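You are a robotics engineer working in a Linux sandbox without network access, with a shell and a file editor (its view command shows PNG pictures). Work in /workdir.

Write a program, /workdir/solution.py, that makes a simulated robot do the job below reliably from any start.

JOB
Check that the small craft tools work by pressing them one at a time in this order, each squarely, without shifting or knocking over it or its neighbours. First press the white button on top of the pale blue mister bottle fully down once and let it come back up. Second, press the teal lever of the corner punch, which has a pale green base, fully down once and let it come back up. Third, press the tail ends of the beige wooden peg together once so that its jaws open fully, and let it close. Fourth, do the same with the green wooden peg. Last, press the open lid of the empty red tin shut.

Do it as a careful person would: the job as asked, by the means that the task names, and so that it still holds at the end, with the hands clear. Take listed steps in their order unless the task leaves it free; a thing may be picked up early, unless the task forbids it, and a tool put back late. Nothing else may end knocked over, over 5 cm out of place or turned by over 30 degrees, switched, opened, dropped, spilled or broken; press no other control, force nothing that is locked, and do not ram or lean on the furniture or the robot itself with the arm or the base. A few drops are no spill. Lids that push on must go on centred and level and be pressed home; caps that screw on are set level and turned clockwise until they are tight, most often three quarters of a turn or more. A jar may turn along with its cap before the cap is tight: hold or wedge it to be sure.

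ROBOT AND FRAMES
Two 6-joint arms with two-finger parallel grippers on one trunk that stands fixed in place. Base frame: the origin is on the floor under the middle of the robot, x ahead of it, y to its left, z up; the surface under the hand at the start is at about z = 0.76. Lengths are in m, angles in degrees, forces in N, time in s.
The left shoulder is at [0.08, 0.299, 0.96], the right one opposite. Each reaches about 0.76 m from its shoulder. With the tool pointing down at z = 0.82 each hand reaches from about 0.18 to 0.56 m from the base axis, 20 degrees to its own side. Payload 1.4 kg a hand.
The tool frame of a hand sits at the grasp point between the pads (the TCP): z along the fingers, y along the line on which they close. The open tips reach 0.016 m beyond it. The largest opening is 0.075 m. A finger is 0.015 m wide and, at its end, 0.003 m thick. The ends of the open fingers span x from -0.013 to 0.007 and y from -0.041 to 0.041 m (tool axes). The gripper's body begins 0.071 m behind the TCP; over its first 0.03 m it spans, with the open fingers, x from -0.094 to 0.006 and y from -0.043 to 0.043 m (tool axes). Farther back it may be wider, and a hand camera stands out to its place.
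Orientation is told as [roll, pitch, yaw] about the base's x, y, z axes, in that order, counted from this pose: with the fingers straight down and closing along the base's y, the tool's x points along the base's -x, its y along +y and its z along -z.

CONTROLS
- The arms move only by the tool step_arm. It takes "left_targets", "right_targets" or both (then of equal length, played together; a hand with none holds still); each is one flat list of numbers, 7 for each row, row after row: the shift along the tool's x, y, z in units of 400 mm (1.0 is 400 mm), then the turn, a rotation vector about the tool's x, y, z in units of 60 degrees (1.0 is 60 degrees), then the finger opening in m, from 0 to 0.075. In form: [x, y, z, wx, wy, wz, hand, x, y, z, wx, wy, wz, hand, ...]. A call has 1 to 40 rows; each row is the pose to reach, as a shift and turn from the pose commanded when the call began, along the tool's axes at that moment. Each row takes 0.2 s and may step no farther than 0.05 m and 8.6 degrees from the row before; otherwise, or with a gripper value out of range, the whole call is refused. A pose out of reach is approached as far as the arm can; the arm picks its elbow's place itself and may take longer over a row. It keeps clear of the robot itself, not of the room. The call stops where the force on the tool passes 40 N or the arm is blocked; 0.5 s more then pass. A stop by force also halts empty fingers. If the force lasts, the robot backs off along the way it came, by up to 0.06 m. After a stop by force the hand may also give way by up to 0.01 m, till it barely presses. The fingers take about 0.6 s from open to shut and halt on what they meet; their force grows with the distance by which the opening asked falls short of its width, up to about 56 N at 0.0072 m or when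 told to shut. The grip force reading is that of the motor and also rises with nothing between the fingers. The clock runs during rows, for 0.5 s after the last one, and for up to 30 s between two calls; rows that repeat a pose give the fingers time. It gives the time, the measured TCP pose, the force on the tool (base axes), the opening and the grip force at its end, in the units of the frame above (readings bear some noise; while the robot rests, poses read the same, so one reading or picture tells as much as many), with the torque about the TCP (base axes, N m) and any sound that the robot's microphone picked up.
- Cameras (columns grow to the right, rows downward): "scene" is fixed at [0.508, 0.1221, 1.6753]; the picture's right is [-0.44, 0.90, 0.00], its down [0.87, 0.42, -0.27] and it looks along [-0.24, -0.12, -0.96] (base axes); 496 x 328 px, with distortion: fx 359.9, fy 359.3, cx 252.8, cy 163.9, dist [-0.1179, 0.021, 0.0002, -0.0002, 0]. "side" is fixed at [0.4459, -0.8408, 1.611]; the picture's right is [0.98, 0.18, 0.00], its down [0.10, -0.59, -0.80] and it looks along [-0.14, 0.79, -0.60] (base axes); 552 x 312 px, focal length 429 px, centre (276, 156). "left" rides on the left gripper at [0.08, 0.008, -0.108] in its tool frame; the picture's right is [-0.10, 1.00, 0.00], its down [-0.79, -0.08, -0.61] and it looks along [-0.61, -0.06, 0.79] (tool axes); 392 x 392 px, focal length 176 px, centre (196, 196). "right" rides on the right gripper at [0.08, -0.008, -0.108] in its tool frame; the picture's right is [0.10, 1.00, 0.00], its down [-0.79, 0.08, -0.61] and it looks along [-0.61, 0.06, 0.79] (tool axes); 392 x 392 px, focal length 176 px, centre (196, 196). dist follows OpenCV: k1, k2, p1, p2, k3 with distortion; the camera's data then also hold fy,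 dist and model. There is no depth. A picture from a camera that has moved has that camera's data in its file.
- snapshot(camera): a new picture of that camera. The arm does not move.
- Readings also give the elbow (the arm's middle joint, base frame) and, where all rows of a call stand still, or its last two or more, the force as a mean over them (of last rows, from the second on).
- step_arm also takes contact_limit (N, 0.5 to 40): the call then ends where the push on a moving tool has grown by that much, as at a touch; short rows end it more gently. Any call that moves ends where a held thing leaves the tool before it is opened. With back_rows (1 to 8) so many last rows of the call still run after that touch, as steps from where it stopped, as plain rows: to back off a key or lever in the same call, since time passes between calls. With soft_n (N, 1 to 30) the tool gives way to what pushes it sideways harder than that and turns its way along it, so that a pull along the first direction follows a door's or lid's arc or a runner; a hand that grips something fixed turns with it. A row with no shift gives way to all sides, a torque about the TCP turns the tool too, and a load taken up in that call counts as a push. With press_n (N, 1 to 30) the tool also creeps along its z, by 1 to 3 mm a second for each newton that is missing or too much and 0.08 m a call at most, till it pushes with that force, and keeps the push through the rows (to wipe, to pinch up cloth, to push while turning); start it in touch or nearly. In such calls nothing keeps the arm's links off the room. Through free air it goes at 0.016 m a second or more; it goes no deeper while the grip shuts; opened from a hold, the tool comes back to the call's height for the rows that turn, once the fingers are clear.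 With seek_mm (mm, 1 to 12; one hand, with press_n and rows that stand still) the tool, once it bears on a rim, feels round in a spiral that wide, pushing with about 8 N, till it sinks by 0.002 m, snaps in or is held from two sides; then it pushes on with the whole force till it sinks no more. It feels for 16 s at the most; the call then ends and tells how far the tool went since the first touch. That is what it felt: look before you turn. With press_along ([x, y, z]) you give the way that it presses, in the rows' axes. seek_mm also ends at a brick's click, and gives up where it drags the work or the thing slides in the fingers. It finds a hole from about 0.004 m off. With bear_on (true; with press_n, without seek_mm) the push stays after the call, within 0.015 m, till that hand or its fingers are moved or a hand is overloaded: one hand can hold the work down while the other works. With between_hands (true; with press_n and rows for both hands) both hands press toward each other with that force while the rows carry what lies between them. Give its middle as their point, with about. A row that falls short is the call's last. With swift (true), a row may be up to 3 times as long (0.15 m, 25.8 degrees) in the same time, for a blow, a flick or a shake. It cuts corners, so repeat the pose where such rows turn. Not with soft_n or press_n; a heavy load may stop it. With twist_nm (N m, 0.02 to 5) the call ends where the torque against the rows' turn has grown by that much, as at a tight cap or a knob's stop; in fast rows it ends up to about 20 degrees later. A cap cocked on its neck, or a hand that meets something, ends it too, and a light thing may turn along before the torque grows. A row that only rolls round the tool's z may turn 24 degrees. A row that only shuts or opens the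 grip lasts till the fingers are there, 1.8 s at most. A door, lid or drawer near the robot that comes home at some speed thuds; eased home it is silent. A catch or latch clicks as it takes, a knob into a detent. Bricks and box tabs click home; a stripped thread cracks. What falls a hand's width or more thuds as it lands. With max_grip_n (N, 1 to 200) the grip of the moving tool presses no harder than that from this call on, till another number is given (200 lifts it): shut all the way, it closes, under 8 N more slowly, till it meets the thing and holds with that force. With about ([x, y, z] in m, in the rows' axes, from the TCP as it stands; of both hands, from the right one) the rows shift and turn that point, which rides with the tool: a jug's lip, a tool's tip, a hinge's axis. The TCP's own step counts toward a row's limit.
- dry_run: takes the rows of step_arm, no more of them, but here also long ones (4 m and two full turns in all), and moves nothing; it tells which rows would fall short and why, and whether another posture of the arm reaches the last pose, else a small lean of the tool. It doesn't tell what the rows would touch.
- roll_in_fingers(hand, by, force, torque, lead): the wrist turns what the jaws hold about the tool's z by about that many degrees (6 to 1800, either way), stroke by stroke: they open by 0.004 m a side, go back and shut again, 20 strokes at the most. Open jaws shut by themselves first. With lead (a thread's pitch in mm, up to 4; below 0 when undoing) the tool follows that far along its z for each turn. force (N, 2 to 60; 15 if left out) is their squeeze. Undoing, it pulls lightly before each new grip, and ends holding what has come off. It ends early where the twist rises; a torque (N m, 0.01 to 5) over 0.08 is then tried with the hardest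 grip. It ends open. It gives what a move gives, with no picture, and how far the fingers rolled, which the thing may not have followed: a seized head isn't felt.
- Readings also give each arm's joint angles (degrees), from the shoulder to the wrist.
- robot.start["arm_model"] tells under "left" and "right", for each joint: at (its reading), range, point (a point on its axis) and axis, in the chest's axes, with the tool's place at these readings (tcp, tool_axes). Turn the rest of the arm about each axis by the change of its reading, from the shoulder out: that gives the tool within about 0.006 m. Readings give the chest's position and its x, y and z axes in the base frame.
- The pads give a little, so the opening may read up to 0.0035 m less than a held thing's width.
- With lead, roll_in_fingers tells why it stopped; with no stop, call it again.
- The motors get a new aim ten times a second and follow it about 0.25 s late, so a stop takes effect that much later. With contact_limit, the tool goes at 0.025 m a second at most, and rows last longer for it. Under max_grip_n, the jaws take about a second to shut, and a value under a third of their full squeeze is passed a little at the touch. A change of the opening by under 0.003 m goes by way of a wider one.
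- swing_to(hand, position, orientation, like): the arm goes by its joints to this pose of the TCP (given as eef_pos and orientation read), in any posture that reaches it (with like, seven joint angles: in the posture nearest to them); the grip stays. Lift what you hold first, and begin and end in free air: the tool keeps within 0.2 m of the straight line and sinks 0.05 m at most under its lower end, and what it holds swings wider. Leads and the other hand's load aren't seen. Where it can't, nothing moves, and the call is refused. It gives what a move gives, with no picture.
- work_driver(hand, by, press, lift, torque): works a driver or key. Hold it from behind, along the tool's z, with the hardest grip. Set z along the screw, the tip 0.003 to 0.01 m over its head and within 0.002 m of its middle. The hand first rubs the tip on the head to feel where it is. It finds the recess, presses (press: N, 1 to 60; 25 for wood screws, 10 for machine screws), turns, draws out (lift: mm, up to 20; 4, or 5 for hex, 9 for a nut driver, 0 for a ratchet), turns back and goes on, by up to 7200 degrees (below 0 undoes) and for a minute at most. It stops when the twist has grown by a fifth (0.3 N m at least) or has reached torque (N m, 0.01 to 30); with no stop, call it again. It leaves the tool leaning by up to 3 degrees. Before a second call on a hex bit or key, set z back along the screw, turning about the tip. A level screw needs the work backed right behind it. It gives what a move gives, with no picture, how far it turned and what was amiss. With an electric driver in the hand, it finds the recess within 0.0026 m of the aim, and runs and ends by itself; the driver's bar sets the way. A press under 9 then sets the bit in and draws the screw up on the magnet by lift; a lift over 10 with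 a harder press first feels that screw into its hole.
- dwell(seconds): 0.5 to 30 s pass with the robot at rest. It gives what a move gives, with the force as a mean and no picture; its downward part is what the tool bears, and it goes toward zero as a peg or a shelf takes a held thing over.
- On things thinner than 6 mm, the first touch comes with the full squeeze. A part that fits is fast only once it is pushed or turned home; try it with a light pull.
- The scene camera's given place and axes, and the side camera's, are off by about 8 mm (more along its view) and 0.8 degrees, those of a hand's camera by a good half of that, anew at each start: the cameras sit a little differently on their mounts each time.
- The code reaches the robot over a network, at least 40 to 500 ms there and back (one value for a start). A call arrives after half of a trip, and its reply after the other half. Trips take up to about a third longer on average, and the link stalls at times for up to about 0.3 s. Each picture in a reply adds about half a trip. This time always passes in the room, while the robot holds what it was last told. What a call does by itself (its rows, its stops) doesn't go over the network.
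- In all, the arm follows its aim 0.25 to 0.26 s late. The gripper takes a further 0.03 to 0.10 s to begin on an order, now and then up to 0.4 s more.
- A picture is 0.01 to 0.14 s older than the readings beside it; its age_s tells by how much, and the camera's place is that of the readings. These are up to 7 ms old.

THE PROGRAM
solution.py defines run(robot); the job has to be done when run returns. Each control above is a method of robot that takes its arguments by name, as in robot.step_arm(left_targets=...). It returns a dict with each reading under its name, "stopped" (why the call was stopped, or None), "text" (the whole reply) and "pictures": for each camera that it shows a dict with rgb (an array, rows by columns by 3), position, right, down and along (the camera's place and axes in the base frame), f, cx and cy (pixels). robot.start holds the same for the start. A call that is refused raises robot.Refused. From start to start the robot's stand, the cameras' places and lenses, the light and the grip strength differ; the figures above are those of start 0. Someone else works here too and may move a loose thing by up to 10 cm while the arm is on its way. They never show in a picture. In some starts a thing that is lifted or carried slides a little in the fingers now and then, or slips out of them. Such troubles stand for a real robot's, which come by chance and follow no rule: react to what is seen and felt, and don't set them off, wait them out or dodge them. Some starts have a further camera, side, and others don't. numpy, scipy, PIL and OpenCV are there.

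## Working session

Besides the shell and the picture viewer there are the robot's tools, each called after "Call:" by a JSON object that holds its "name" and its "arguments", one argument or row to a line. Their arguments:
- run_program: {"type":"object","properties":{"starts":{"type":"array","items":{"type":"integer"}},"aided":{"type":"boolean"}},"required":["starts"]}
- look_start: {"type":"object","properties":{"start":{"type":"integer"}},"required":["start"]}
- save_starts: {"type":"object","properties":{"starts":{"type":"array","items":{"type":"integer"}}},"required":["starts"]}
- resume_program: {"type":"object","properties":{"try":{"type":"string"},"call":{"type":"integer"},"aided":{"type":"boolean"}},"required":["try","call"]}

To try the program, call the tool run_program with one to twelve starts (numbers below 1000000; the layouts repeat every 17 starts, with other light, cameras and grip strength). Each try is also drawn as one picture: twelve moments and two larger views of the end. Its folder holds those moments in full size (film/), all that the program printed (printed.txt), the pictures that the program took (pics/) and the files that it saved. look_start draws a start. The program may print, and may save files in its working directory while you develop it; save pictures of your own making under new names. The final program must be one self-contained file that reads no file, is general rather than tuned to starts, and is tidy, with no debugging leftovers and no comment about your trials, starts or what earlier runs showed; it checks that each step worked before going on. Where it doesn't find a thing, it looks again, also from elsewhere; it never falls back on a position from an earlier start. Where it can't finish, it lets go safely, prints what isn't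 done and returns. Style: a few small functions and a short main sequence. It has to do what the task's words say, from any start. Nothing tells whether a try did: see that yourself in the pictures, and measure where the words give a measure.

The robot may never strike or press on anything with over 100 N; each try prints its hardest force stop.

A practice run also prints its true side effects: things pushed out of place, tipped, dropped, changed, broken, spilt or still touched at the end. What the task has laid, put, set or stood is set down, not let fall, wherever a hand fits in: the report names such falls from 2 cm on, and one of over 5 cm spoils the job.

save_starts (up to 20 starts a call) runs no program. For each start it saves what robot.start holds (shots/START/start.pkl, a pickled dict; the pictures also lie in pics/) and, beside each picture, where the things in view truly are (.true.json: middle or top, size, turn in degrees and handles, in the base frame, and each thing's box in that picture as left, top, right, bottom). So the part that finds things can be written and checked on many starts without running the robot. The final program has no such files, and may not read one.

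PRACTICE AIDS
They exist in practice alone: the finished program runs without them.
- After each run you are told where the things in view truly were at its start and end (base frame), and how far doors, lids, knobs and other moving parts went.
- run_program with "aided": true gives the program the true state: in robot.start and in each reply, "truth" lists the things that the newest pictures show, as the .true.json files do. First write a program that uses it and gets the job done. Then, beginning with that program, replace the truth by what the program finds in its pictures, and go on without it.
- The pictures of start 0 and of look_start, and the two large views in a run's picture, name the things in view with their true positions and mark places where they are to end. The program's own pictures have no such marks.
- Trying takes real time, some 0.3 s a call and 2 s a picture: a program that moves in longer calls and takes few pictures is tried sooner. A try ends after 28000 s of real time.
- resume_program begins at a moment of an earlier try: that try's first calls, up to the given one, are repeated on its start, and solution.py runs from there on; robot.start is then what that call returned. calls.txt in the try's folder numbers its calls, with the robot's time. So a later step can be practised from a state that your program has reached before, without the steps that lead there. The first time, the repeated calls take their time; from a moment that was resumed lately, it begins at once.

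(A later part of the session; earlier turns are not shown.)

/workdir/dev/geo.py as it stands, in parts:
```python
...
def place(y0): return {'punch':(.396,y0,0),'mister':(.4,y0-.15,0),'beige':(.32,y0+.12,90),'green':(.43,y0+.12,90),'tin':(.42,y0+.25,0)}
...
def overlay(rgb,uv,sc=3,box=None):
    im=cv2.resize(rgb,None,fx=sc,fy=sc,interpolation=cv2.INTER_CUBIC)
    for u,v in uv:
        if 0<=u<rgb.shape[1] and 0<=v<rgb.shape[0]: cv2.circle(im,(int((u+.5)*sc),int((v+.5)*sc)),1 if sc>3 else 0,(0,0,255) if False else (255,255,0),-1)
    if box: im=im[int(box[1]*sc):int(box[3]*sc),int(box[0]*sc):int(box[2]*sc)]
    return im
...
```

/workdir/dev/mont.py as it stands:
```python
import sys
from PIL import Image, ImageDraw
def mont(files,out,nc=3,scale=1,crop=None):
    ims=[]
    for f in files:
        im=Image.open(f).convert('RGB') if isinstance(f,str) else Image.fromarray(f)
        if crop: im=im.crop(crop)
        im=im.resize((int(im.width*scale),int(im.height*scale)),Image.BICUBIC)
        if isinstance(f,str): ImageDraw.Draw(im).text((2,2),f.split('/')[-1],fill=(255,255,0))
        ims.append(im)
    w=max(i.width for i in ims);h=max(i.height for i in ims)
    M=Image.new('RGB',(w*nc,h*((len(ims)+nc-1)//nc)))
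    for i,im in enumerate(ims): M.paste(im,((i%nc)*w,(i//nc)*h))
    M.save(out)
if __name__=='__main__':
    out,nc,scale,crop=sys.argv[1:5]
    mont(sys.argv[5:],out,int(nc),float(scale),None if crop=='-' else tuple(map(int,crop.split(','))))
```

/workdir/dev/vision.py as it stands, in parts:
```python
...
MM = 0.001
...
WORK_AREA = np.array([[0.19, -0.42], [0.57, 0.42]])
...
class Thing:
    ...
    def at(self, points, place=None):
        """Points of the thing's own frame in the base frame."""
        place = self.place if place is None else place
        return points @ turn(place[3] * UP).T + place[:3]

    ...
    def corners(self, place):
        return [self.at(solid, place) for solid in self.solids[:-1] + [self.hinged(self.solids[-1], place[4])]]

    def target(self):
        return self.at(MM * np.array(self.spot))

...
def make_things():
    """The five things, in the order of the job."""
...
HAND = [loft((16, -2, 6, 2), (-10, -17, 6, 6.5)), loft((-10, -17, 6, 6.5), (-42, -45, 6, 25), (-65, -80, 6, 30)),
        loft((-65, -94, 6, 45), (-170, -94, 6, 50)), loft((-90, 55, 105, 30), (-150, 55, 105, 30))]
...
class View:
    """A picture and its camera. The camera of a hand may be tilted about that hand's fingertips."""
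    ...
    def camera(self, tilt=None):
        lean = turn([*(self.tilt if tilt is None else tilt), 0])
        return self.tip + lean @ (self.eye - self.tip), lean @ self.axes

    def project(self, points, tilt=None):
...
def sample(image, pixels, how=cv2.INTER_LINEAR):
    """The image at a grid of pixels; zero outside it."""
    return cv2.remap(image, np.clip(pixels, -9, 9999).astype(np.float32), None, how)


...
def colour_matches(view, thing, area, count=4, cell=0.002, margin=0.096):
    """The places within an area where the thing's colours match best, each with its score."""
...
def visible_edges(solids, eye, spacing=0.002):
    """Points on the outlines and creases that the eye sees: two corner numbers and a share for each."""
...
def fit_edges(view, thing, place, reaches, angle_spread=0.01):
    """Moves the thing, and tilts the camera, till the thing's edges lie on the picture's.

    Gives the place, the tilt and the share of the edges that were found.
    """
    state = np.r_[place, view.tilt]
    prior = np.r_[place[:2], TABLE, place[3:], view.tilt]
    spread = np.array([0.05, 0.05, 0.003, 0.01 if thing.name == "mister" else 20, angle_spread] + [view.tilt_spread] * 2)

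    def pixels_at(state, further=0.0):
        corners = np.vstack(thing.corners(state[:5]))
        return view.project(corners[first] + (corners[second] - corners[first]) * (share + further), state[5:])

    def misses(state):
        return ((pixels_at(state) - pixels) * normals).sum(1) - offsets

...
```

View /tmp/m.png

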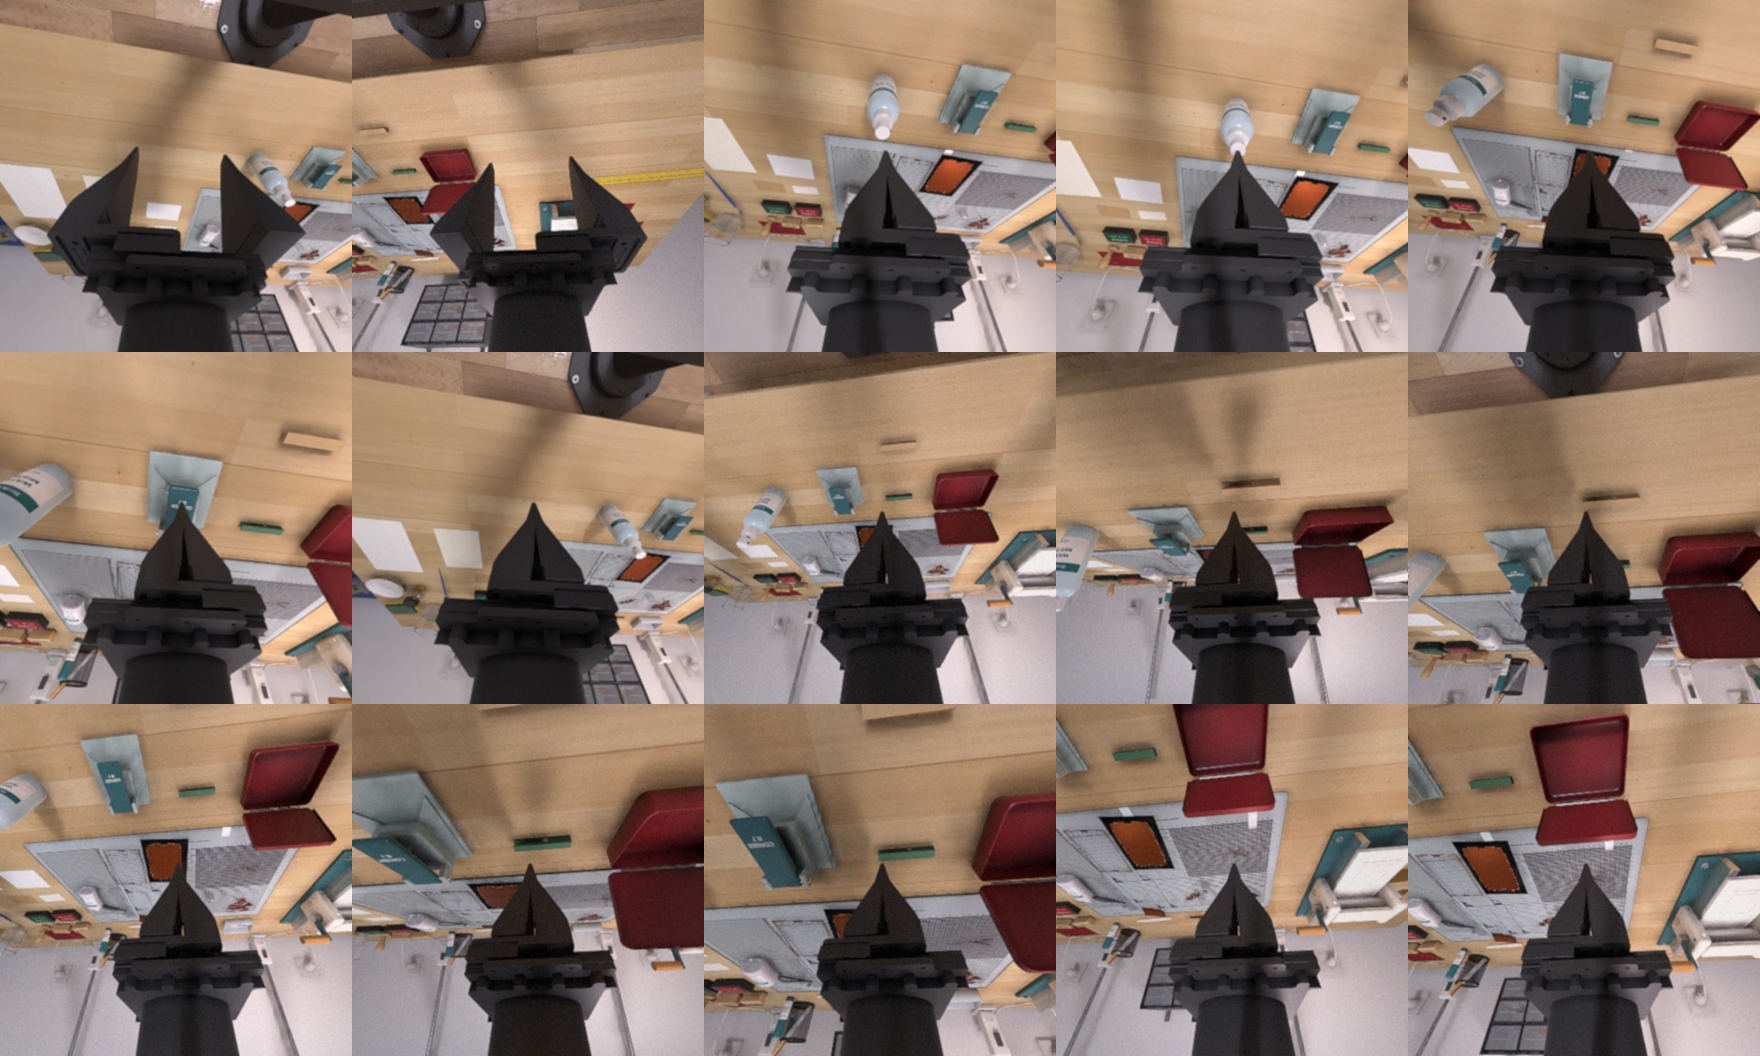

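```bash
cd /workdir/dev; sleep 100; cat /tmp/ev1.txt | head -60; cat > ev2.py <<'E'
import pickle,time,geo,numpy as np
from vision import *
D=pickle.load(open('data008.pkl','rb'))
T=make_things()
for d in D:
    if d['tag'] not in('scene','side'): continue
    v=View(d['p']);PL=geo.place(d['y0']);s=d['run'][9:]+' '+d['tag']
    t0=time.time()
    for th in T:
        pl=PL[th.name.split()[0]]
        m=colour_matches(v,th,WORK_AREA,8)
        good=[(round(sc,2),np.round((p[:2]-pl[:2])*1000).astype(int).tolist(),int(p[3]-pl[2])) for p,sc in m if np.linalg.norm(p[:2]-pl[:2])<.045]
        bad=[round(sc,2) for p,sc in m if np.linalg.norm(p[:2]-pl[:2])>=.045]
        s+=' | %s %s x%s'%(th.name[:3],'%.2f %s %d'%good[0] if good else '-','%.2f'%bad[0] if bad else '')
    print(s,'%.1fs'%(time.time()-t0))
E
python ev2.py
```

```text
008_start1 right mount [ 1.02  1.29 -0.11] res 0.03
008_start1 left mount [-7.93 -3.08 -0.18] res 0.29
     mister hover rot [-1.3 -2.2 -2.5] tip [0.4 1.9 2.1] q 0.77
     punch hover rot [-0.1 -2.8 -2.3] tip [ 0.7  4.4 -0.3] q 0.68
     beige hover rot [ 2.3 -0.8 -2. ] tip [ 0.6  4.3 -2.4] q 0.68
     green hover rot [ 2.5 -0.7 -1.8] tip [-0.7  3.2 -2.1] q 0.66
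008_start102 right mount [ 4.99  1.66 -2.07] res 0.13
008_start102 left mount [-4.23 -5.08  0.29] res 0.42
     mister hover rot [-0.7  0.1 -2.4] tip [-0.2  0.4  2.2] q 0.74
     punch hover rot [-0.4 -0.1 -2.2] tip [ 0.7 -1.6 -1.9] q 0.70
     beige hover rot [ 1.1  1.4 -0. ] tip [ 2.3  8.  -2. ] q 0.54
     green hover rot [1.1 2.5 0.2] tip [0.5 6.8 0.7] q 0.56
008_start104 right mount [-4.65  1.38  8.89] res 0.23
008_start104 left mount [-17.37   5.44  22.37] res 11.09
     mister hover rot [-1.4  4.6  6.1] tip [-0.1 -5.3  2.8] q 0.74
     punch hover rot [1.4 2.  5.8] tip [-0.3 -8.1 -0.2] q 0.44
     beige hover rot [1.9 2.6 3.4] tip [-16.    3.2  20.8] q 0.61
     green hover rot [2.9 1.1 3.2] tip [-5.2 12.6  0.5] q 0.36
008_start107 right mount [-8.52 -5.52 -0.53] res 0.16
008_start107 left mount [ 7.86 -1.27 -7.6 ] res 0.05
     mister hover rot [-0.4  0.9  2. ] tip [-0.2 -0.5  2.9] q 0.69
     punch hover rot [-0.6  0.5  2.2] tip [ 1.2 -4.  -0.8] q 0.69
     beige hover rot [-0.7 -2.1  0.7] tip [-1.6 -2.5  0.5] q 0.52
     green hover rot [-1.6 -0.7 -0.1] tip [ 0.4 -1.9 -0.6] q 0.51
008_start109 right mount [-1.27 -0.75 -2.09] res 0.08
008_start109 left mount [-3.81 -0.56  2.95] res 0.14
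     mister hover rot [-0.1 -0.9 -0.3] tip [-0.   1.1  4.1] q 0.66
     punch hover rot [ 0.9 -0.8 -0. ] tip [-0.3  1.5  1.1] q 0.60
     beige hover rot [ 0.3 -1.6  0.4] tip [-0.8 -1.7 -0. ] q 0.56
     green hover rot [ 0.3 -1.3  0.4] tip [-0.1 -1.2 -0.6] q 0.56
008_start112 right mount [-8.12  4.79  0.96] res 0.20
008_start112 left mount [-6.56 -0.84  9.01] res 0.13
     mister hover rot [-2.2 -1.3  0.1] tip [ 1.4 -0.4  0.9] q 0.74
     punch hover rot [-1.4 -2.3  0.3] tip [ 1.4  0.3 -1.4] q 0.72
     beige hover rot [-2.9 -2.2  1.8] tip [-1.4 -5.5 -2.2] q 0.42
     green hover rot [-2.2 -1.1  2.1] tip [-0.7 -4.3  0.1] q 0.50
008_start119 right mount [5.04 3.26 0.54] res 0.28
008_start119 left mount [-1.26 -0.33 -0.29] res 0.74
     mister hover rot [-0.4  0.4 -2. ] tip [-0.3  1.   0.9] q 0.64
     punch hover rot [-0.2  0.2 -1.8] tip [ 0.5 -1.4 -1.4] q 0.61
     beige hover rot [1.4 2.8 0.3] tip [ 1.6  9.2 -0. ] q 0.59
     green hover rot [0.9 3.1 0.4] tip [ 1.2  7.4 -0.5] q 0.58
008_start7 right mount [-3.11  0.31  0.86] res 0.07
008_start7 left mount [-2.43  1.59 -0.63] res 0.12
     mister hover rot [ 0.  -1.1 -0.1] tip [0.4 1.  2.3] q 0.71
     punch hover rot [ 0.8 -0.8  0.1] tip [-0.4  1.5  0.2] q 0.63
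     beige hover rot [ 0.2 -1.   0.4] tip [-0.8 -1.8 -1.1] q 0.67
     green hover rot [ 0.5 -1.3  0.4] tip [-0.6 -1.9 -1.6] q 0.63
1 scene | mis 0.91 [14, 8] 0 x0.73 | pun 0.99 [16, 8] 0 x0.45 | bei 0.43 [18, 10] 0 x0.49 | gre 0.60 [16, 8] -180 x0.28 | tin 0.83 [14, 10] 0 x0.68 3.6s
1 side | mis 0.84 [4, 2] 0 x0.49 | pun 0.75 [6, 0] 0 x0.33 | bei 0.98 [4, -2] 0 x0.46 | gre 0.99 [2, 0] -180 x0.29 | tin 0.76 [-4, -6] 0 x0.40 3.5s
102 scene | mis 0.95 [-4, -22] 0 x0.71 | pun 0.99 [-6, -22] 0 x0.30 | bei - x0.32 | gre 0.35 [-6, -22] -180 x0.22 | tin 0.89 [-6, -20] 0 x0.64 3.6s
102 side | mis 0.83 [-10, -4] 0 x0.58 | pun 0.61 [-6, -4] 0 x0.40 | bei 0.97 [-8, -2] 0 x0.63 | gre 0.77 [-8, -2] -180 x0.11 | tin 0.72 [-16, -2] -10 x0.54 3.5s
104 scene | mis 1.00 [-14, -2] 0 x0.74 | pun 1.01 [-12, 0] 0 x0.33 | bei 0.42 [-8, 0] 0 x0.48 | gre 0.56 [-10, 0] -180 x0.26 | tin 0.86 [-10, 0] 0 x0.37 3.6s
104 side | mis 0.82 [-8, -10] 0 x0.45 | pun 0.76 [-4, -12] 0 x0.37 | bei 0.99 [-10, -12] 0 x0.54 | gre 0.98 [-8, -10] -180 x0.33 | tin 0.74 [-16, -12] 0 x0.40 3.6s
107 scene | mis 1.02 [4, 2] 0 x0.72 | pun 0.99 [2, 2] 0 x0.29 | bei - x0.72 | gre 0.25 [2, 0] -180 x0.28 | tin 0.86 [0, 2] 0 x0.37 3.6s
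107 side | mis 0.82 [-12, 6] 0 x0.72 | pun 0.98 [-10, 8] 0 x0.34 | bei 0.57 [-8, 8] 0 x0.45 | gre 0.77 [-10, 4] -180 x0.22 | tin 0.62 [-10, 4] 0 x0.45 3.6s
109 scene | mis 0.89 [-8, -10] 0 x0.66 | pun 0.95 [-8, -12] 0 x0.30 | bei 0.46 [-10, -14] -180 x0.47 | gre 0.36 [-8, -14] -180 x0.26 | tin 0.86 [-8, -14] 0 x0.58 3.6s
109 side | mis 0.85 [0, -4] 0 x0.42 | pun 0.50 [2, -6] 0 x0.39 | bei 0.98 [0, -6] 0 x0.45 | gre 0.96 [0, -6] -180 x0.17 | tin 0.74 [-8, -8] 0 x0.40 3.5s
112 scene | mis 0.96 [-6, 6] 0 x0.79 | pun 1.03 [-6, 4] 0 x0.30 | bei 0.32 [-6, 4] 0 x0.52 | gre 0.59 [-8, 8] -180 x0.23 | tin 0.88 [-8, 8] 0 x0.40 3.5s
112 side | mis 0.83 [-12, 10] 0 x0.67 | pun 0.90 [-12, 12] 0 x0.31 | bei - x0.62 | gre 0.22 [-14, 6] -180 x0.21 | tin 0.73 [-16, 6] 0 x0.45 3.6s
119 scene | mis 0.86 [2, -8] 0 x0.75 | pun 1.00 [4, -6] 0 x0.38 | bei 0.35 [6, -2] 0 x0.43 | gre 0.49 [4, -6] -180 x0.27 | tin 0.86 [2, -2] 0 x0.38 3.6s
119 side | mis 0.84 [-4, 2] 0 x0.50 | pun 0.87 [0, 2] 0 x0.34 | bei 0.99 [-4, 4] 0 x0.55 | gre 0.99 [-2, 2] -180 x0.31 | tin 0.75 [-10, 0] 0 x0.40 3.6s
7 scene | mis 1.00 [-6, 10] 0 x0.87 | pun 1.02 [-4, 8] 0 x0.30 | bei - x0.72 | gre 0.37 [-2, 10] -180 x0.22 | tin 0.85 [-4, 10] -10 x0.39 3.7s
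7 side | mis 0.65 [2, 8] 0 x0.63 | pun 0.65 [2, 8] 0 x0.30 | bei 0.77 [2, 10] 0 x0.65 | gre 0.38 [2, 8] -180 x0.20 | tin 0.65 [-4, 6] 0 x0.51 3.6s
```

```bash
cd /workdir/dev; cat > evlib.py <<'E'
import pickle,time,geo,numpy as np
from vision import *
from scipy.spatial.transform import Rotation as Rot
TIP=np.array([.002,0,.016])
def hview(d,tilt=(0,0),spread=3.):
    return View(d['p'],d['Rt']@d['shift'],d['t']+d['Rt']@TIP,tilt,spread,[d['t']+s@d['Rt'].T for s in HAND[:3]])
def expect(d,th):
    """true place expressed in the frame the program sees (tip as read, level, yaw as read)"""
    pl=geo.place(d['y0'])[th.name.split()[0]];x=d['ref'];tip=d['t']+d['Rt']@TIP
    P=Rot.from_euler('z',-x[2]).apply(np.array([pl[0],pl[1],.76])-tip-x[3:])+tip
    return np.r_[P,pl[2]-np.degrees(x[2]),th.angle]
def draw(v,th,place,tilt,sc=3,half=70):
    f,s,sh=visible_edges(th.corners(place),v.camera(tilt)[0]);C=np.vstack(th.corners(place))
    uv=v.project(C[f]*(1-sh)+C[s]*sh,tilt);c=np.clip(uv.mean(0),half,392-half).astype(int)
    return geo.overlay(np.ascontiguousarray(v.picture['rgb']),uv,sc,(c[0]-half,c[1]-half,c[0]+half,c[1]+half))
def load(): return [d for d in pickle.load(open('data008.pkl','rb')) if 'ref' in d and not(d['run'].endswith('104') and d['side']=='left')]
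E
cat > ev3.py <<'E'
from evlib import *
import sys
from multiprocessing import Pool
cv2.setNumThreads(1)
T=make_things()
def one(d):
    v=hview(d);s='%4s %-12s'%(d['run'][9:],d['tag']);t0=time.time()
    for th in T:
        e=expect(d,th);good=[];bad=[]
        for p,sc in colour_matches(v,th,WORK_AREA,4):
            q,tilt,sup=fit_edges(v,th,p,(6,4,3,2,1.5))
            per=180 if th.is_peg else 360
            dy=0 if th.name=='mister' else (q[3]-e[3]+per/2)%per-per/2
            pix=np.linalg.norm(v.project(q[:3],tilt)-v.project(e[:3],np.degrees(d['ref'][:2])))
            (good if pix<8 and abs(dy)<15 else bad).append((sup,sc))
        f=lambda l:'%.2f/%.2f'%max(l,key=lambda a:a[0]*a[1]) if l else '    -    '
        s+=' | %s %s x%s'%(th.name[:3],f(good),f(bad))
    return s+' %.0fs'%(time.time()-t0)
if __name__=='__main__':
    for s in Pool(2).imap(one,[d for d in load() if d['tag'] in sys.argv[1].split(',')]): print(s)
E
OMP_NUM_THREADS=1 python ev3.py "punch high,beige high"
```

```text
   1 punch high   | mis 0.89/0.71 x0.52/0.54 | pun 0.76/1.00 x0.56/0.95 | bei 0.87/0.95 x0.52/0.70 | gre 0.79/0.96 x0.58/0.24 | tin 0.87/0.88 x0.47/0.56 5s
   1 beige high   | mis 0.96/0.73 x0.33/0.64 | pun 0.87/0.96 x0.71/0.89 | bei 0.79/0.98 x0.52/0.57 | gre 0.81/0.96 x0.74/0.51 | tin 0.70/0.88 x0.58/0.63 5s
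 102 punch high   | mis 0.92/0.73 x0.42/0.66 | pun 0.84/0.95 x0.67/0.90 | bei 0.91/0.81 x0.52/0.58 | gre 0.84/0.98 x0.45/0.27 | tin 0.81/0.83 x0.34/0.61 4s
 102 beige high   | mis 0.83/0.74 x0.33/0.63 | pun 0.75/0.90 x0.66/0.84 | bei 0.69/0.93 x0.62/0.74 | gre 0.94/0.88 x0.27/0.23 | tin 0.61/0.85 x0.40/0.63 4s
 104 punch high   | mis     -     x0.37/0.76 | pun     -     x0.87/0.92 | bei     -     x0.93/0.87 | gre 0.90/0.98 x0.30/0.17 | tin 0.49/0.77 x0.42/0.64 4s
 107 punch high   | mis 0.80/0.70 x0.35/0.66 | pun 0.83/0.94 x0.56/0.90 | bei 0.87/0.80 x0.67/0.72 | gre 0.82/0.90 x0.24/0.25 | tin 0.64/0.81 x0.24/0.58 4s
 107 beige high   | mis 0.82/0.73 x0.34/0.65 | pun 0.75/0.93 x0.58/0.88 | bei 0.76/0.96 x0.64/0.62 | gre 0.89/0.86 x0.30/0.20 | tin 0.57/0.86 x0.62/0.62 4s
 109 punch high   | mis 0.77/0.68 x0.31/0.64 | pun 0.74/0.96 x0.55/0.91 | bei 0.86/0.94 x0.59/0.64 | gre 0.88/0.86 x0.53/0.18 | tin 0.61/0.88 x0.25/0.61 4s
 109 beige high   | mis 0.87/0.71 x0.34/0.58 | pun 0.77/0.96 x0.66/0.90 | bei 0.79/0.99 x0.66/0.64 | gre 0.91/0.88 x0.49/0.28 | tin 0.59/0.85 x0.60/0.60 4s
 112 punch high   | mis 0.87/0.69 x0.31/0.67 | pun 0.84/1.00 x0.66/0.95 | bei 0.92/0.98 x0.73/0.64 | gre 0.82/0.99 x0.47/0.26 | tin 0.83/0.81 x0.34/0.60 4s
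 112 beige high   | mis 0.83/0.73 x0.33/0.60 | pun 0.78/0.95 x0.64/0.91 | bei 0.63/0.92 x0.68/0.63 | gre 0.91/0.81 x0.68/0.18 | tin 0.58/0.82 x0.53/0.61 4s
 119 punch high   | mis 0.79/0.71 x0.30/0.63 | pun 0.71/0.93 x0.52/0.88 | bei 0.88/0.79 x0.64/0.62 | gre 0.76/0.93 x0.58/0.24 | tin 0.63/0.84 x0.32/0.60 4s
 119 beige high   | mis 0.83/0.74 x0.28/0.65 | pun 0.73/0.90 x0.56/0.84 | bei 0.85/0.97 x0.54/0.41 | gre 0.90/0.48 x0.41/0.36 | tin 0.66/0.84 x0.66/0.64 4s
   7 punch high   | mis 0.82/0.73 x0.25/0.66 | pun 0.81/0.98 x0.60/0.93 | bei 0.87/0.94 x0.65/0.56 | gre 0.80/0.86 x0.39/0.19 | tin 0.61/0.88 x0.27/0.60 4s
   7 beige high   | mis 0.94/0.74 x0.60/0.59 | pun 0.82/0.99 x0.71/0.93 | bei 0.81/0.99 x0.75/0.72 | gre 0.78/0.93 x0.66/0.22 | tin 0.73/0.86 x0.62/0.62 4s
```

```bash
cd /workdir/dev; cat > t.py <<'E'
from evlib import *
from mont import mont
T=make_things();ims=[]
for d in load():
    if d['tag'] in('beige high','punch high') and d['run'][9:] in('7','107','112'):
        v=hview(d)
        for th,n in((T[2],3),(T[4],2),(T[1],1)):
            R=[(*fit_edges(v,th,p,(6,4,3,2,1.5)),sc) for p,sc in colour_matches(v,th,WORK_AREA,4)]
            for q,tilt,sup,sc in sorted(R,key=lambda r:-r[2]*r[3])[:n]:
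                im=draw(v,th,q,tilt,3,50).copy();cv2.putText(im,'%.2f %.2f'%(sup,sc),(3,15),0,.5,(0,0,255),1);ims.append(im)
mont(ims,'/tmp/m.png',6,1)
E
python t.py
```

```text
(no output)
```

View /tmp/m.png

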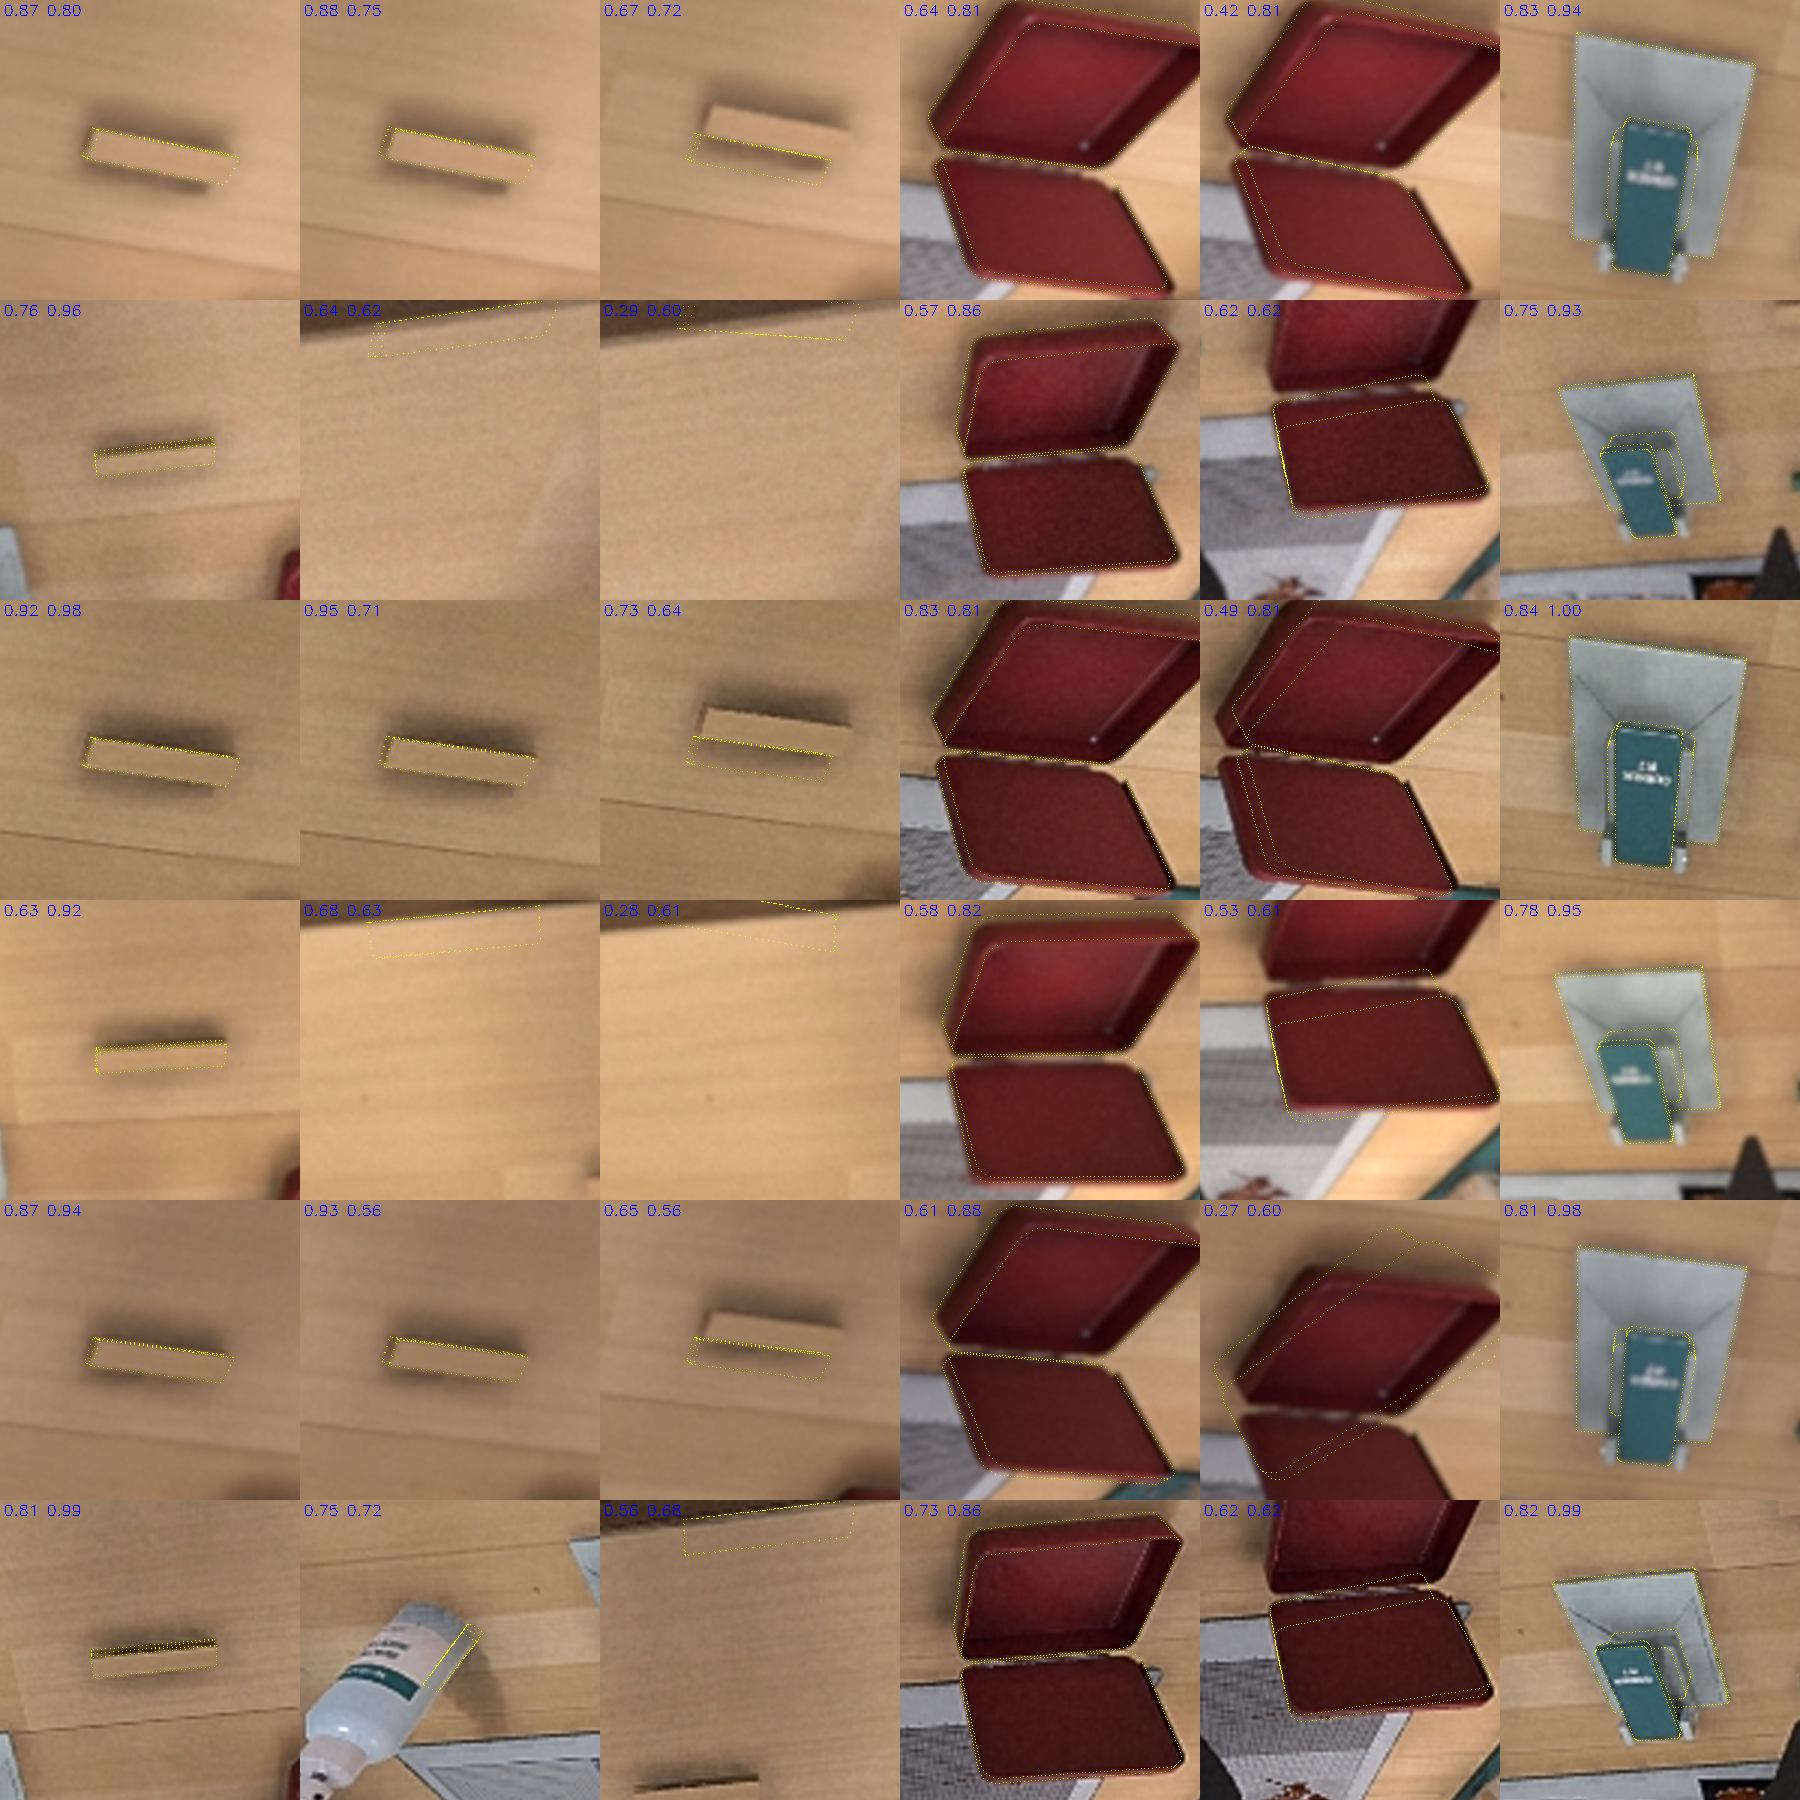

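```bash
cd /workdir/dev; cat > ev4.py <<'E'
from evlib import *
import sys
from multiprocessing import Pool
cv2.setNumThreads(1)
T={t.name.split()[0]:t for t in make_things()}
def one(d):
    rng=np.random.RandomState(0)
    th=T[d['tag'].split()[0]];tt=np.degrees(d['ref'][:2]);v=hview(d,tt+rng.randn(2),1.0)
    e=expect(d,th);th.place=e;E=th.target();s='%4s %-13s'%(d['run'][9:],d['tag'])
    def show(q,sup):
        q=q.copy()
        if th.is_peg and np.cos(np.radians(q[3]-e[3]))<0: q[3]+=180
        th.place=q;return ' %5.1f %5.1f %5.1f (%.2f)'%(*(th.target()-E)*1000,sup)
    for k in range(3):
        q,tilt,sup=fit_edges(v,th,e+np.r_[rng.randn(2)*.0025,0,rng.randn()*2,0]*(k>0),(6,4,3,2,1.5));s+=' |'+show(q,sup)
    R=[(*fit_edges(v,th,p,(6,4,3,2,1.5)),sc) for p,sc in colour_matches(v,th,e[:2]+[[-.11],[.11]],4)]
    q,tilt,sup,sc=max(R,key=lambda r:r[2]*r[3]);s+=' || col %.2f'%sc+show(q,sup)
    return s
if __name__=='__main__':
    L=load()
    for s in Pool(2).imap(one,[d for t in sys.argv[1].split(',') for d in L if d['tag']==t]): print(s)
E
OMP_NUM_THREADS=1 python ev4.py "mister hover,punch hover,beige hover,green hover,beige oblique"
```

```text
   1 mister hover  |  -1.7  -0.1   2.7 (0.94) |  -1.7  -0.1   2.7 (0.94) |  -1.7  -0.0   2.7 (0.94) || col 0.86  -1.7  -0.1   2.8 (0.95)
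 102 mister hover  |  -1.7  -0.1   2.8 (0.89) |  -1.6  -0.0   2.8 (0.90) |  -1.6  -0.1   2.8 (0.89) || col 0.85  -1.6  -0.1   2.7 (0.89)
 104 mister hover  |  -1.5  -0.1   3.3 (0.84) |  -1.4  -0.1   3.1 (0.83) |  -1.5  -0.1   3.3 (0.84) || col 0.87  -1.4  -0.1   3.0 (0.84)
 107 mister hover  |  -1.3  -0.2   2.4 (0.74) |  -1.2  -0.2   2.1 (0.77) |  -1.1  -0.2   2.2 (0.78) || col 0.86  -3.9   1.4   1.3 (0.53)
 109 mister hover  |  -2.5  -0.4   5.0 (0.77) |  -2.5  -0.3   5.0 (0.75) |  -2.6  -0.3   5.2 (0.76) || col 0.83  -2.5  -0.3   5.0 (0.77)
 112 mister hover  |  -1.1   0.1   2.2 (0.90) |  -1.1   0.1   2.1 (0.91) |  -1.2   0.1   2.2 (0.91) || col 0.87  -1.1   0.1   2.2 (0.91)
 119 mister hover  |  -1.6   0.1   2.5 (0.77) |  -1.6   0.1   2.6 (0.76) |  -1.6   0.1   2.5 (0.77) || col 0.85  -1.6   0.1   2.5 (0.77)
   7 mister hover  |  -1.6  -0.3   2.9 (0.83) |  -1.7  -0.3   3.0 (0.84) |  -1.7  -0.3   2.9 (0.82) || col 0.86  -1.6  -0.3   2.6 (0.82)
   1 punch hover   |   1.3   0.3  -2.3 (0.76) |   1.3   0.4  -2.2 (0.70) |   1.3   0.3  -2.2 (0.77) || col 0.62  -0.4   0.2  -2.6 (0.69)
 102 punch hover   |   0.9   0.1  -1.7 (0.77) |   0.9   0.1  -1.7 (0.79) |   0.9   0.1  -1.7 (0.77) || col 0.61  32.8   1.3  -1.7 (0.65)
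 104 punch hover   |   0.4   1.1  -0.9 (0.36) |  -1.0   1.5  -1.1 (0.44) |  -0.4   1.5  -2.3 (0.44) || col 0.61  -2.4   7.8  -1.5 (0.42)
 107 punch hover   |   0.4   0.0  -1.1 (0.82) |   0.4   0.1  -1.1 (0.82) |   0.4  -0.0  -1.1 (0.82) || col 0.61   0.3   0.0  -1.0 (0.83)
 109 punch hover   |   0.6  -0.2  -0.9 (0.68) |   0.6  -0.2  -0.9 (0.66) |   0.6  -0.2  -0.9 (0.69) || col 0.61   0.5  -0.2  -0.8 (0.70)
 112 punch hover   |   1.2   0.1  -2.7 (0.74) |   1.2   0.1  -2.7 (0.73) |   1.3   0.1  -2.7 (0.73) || col 0.65  -2.8   0.1  -2.5 (0.62)
 119 punch hover   |   0.8  -0.3  -1.3 (0.73) |   0.8  -0.3  -1.2 (0.74) |   0.8  -0.3  -1.2 (0.73) || col 0.63   0.7  -0.3  -1.2 (0.74)
   7 punch hover   |   0.8  -0.1  -1.3 (0.70) |   0.8  -0.1  -1.2 (0.78) |   0.8  -0.1  -1.2 (0.73) || col 0.63   0.7  -0.0  -1.0 (0.77)
   1 beige hover   |  -0.4   1.4   0.0 (0.78) |   1.2   0.9  -2.1 (0.60) |  -0.4   1.5  -0.1 (0.78) || col 0.99   0.6   0.9  -1.7 (0.71)
 102 beige hover   |   0.5   0.5  -1.8 (0.54) |   0.3   0.4  -1.6 (0.56) |   0.4   0.7  -1.8 (0.54) || col 0.94   0.4   0.5  -1.8 (0.60)
 107 beige hover   |  -3.0   0.8   1.6 (0.44) |  -2.2   0.6   0.0 (0.56) |  -3.2   0.9   1.8 (0.39) || col 1.00  -1.3   0.4   0.0 (0.44)
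 109 beige hover   |  -0.9   1.2   0.9 (0.60) |   0.3   1.0  -0.8 (0.37) |  -0.9   1.1   1.0 (0.60) || col 1.00  -0.5   1.1  -0.0 (0.60)
 112 beige hover   |   1.3   0.9  -2.7 (0.60) |   1.5  -0.8  -2.5 (0.46) |   1.2   0.9  -2.6 (0.59) || col 0.97   0.7   1.1  -2.2 (0.56)
 119 beige hover   |  -0.8   1.4   0.7 (0.55) |  -0.6   1.1   0.5 (0.56) |  -0.7   1.2   0.7 (0.55) || col 0.96  -0.6   1.2   0.7 (0.57)
   7 beige hover   |  -0.7   0.9   1.1 (0.87) |   0.2   0.7  -1.6 (0.64) |  -0.7   0.8   1.1 (0.87) || col 1.00  -0.9   0.8   1.0 (0.70)
   1 green hover   |  -0.6   0.9   0.8 (0.83) |  -0.6   0.9   0.6 (0.80) |  -0.6   0.9   0.8 (0.82) || col 1.03  -0.3   0.9   0.4 (0.84)
 102 green hover   |  -0.2   1.0   0.3 (0.75) |  -0.1   1.1  -0.0 (0.74) |  -0.2   1.0   0.0 (0.77) || col 1.01  -0.2   1.1   0.1 (0.75)
 107 green hover   |   0.8   0.7  -1.8 (0.76) |   0.8   0.6  -1.9 (0.73) |   0.7   0.6  -1.6 (0.75) || col 1.02   0.8   0.7  -1.9 (0.74)
 109 green hover   |  -0.2   1.3   0.6 (0.72) |  -0.1   1.3   0.3 (0.71) |  -0.1   1.3   0.3 (0.69) || col 1.02   0.0   1.3   0.1 (0.71)
 112 green hover   |  -0.3   1.2   0.4 (0.76) |  -4.4   1.5   0.7 (0.51) |  -0.3   1.3   0.4 (0.76) || col 0.98  -0.3   1.3   0.4 (0.76)
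 119 green hover   |  -0.2   1.0  -0.1 (0.76) |  -0.2   1.0  -0.3 (0.73) |  -0.2   1.1  -0.2 (0.76) || col 1.02  -0.1   1.0  -0.3 (0.75)
   7 green hover   |  -0.3   1.0   0.4 (0.82) |  -0.4   0.9   0.4 (0.82) |  -0.3   1.0   0.4 (0.84) || col 0.98  -0.4   0.9   0.5 (0.86)
   1 beige oblique |  -0.7   1.2   0.2 (0.71) |   1.5   1.2  -1.7 (0.53) |  -0.6   1.1   0.1 (0.71) || col 1.00  -0.6   1.2  -0.1 (0.65)
 102 beige oblique |   0.2   1.3  -1.0 (0.51) |   2.0   1.3  -2.3 (0.33) |   0.2   1.4  -1.1 (0.51) || col 1.00   2.0   1.8  -3.1 (0.44)
 107 beige oblique |  -1.6   1.6   1.3 (0.55) |  -1.7   0.7   1.8 (0.35) |  -1.6   1.7   1.3 (0.56) || col 1.00  -2.0   1.6   1.5 (0.49)
 109 beige oblique |  -1.5   1.5   0.9 (0.64) |   0.5   1.2   0.1 (0.47) |  -1.5   1.5   0.9 (0.64) || col 1.00  -1.4   1.9   0.8 (0.54)
 112 beige oblique |  -1.9   1.8   1.7 (0.57) |  -1.2   0.7   1.8 (0.35) |  -1.8   1.8   1.6 (0.58) || col 0.99  -2.1   2.0   1.8 (0.51)
 119 beige oblique |   3.8  -1.7  -5.6 (0.58) |   3.1   1.7  -4.8 (0.52) |   4.1  -1.6  -5.8 (0.57) || col 1.00   3.2  -1.7  -4.9 (0.51)
   7 beige oblique |  -1.1   1.4   0.7 (0.75) |   1.1   1.2  -0.9 (0.55) |  -1.0   1.4   0.6 (0.76) || col 0.99  -0.5   1.6   0.2 (0.64)
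```

```bash
cd /workdir/dev; sed -i 's/spread = np.array(\[0.05, 0.05, 0.003,/spread = np.array([0.05, 0.05, 0.0007,/' vision.py; cat > t.py <<'E'
from evlib import *
from mont import mont
T={t.name.split()[0]:t for t in make_things()};ims=[]
for d in load():
    if d['tag'] in('beige oblique','beige hover','green oblique','green hover'):
        th=T[d['tag'].split()[0]];v=hview(d,np.degrees(d['ref'][:2]),1.);e=expect(d,th)
        R=[fit_edges(v,th,e+[dx,0,0,0,0],(4,3,2,1.5)) for dx in(-.002,0,.002)]
        q,tilt,sup=max(R,key=lambda r:r[2])
        x,z=np.meshgrid(np.arange(-36,36,.2),np.arange(26,-6,-.2))
        P=th.at(np.stack([x,np.full_like(x,4.5),z],-1)*MM,q)
        im=sample(np.asarray(d['p']['rgb'],np.float32),v.project(P,tilt),cv2.INTER_CUBIC)
        im=(255*(np.clip(im,0,255)/255)**.6).astype(np.uint8);im[80,::10]=im[130,::10]=255;ims.append(im)
mont(ims,'/tmp/m.png',4,1)
E
python t.py
```

```text
(no output)
```

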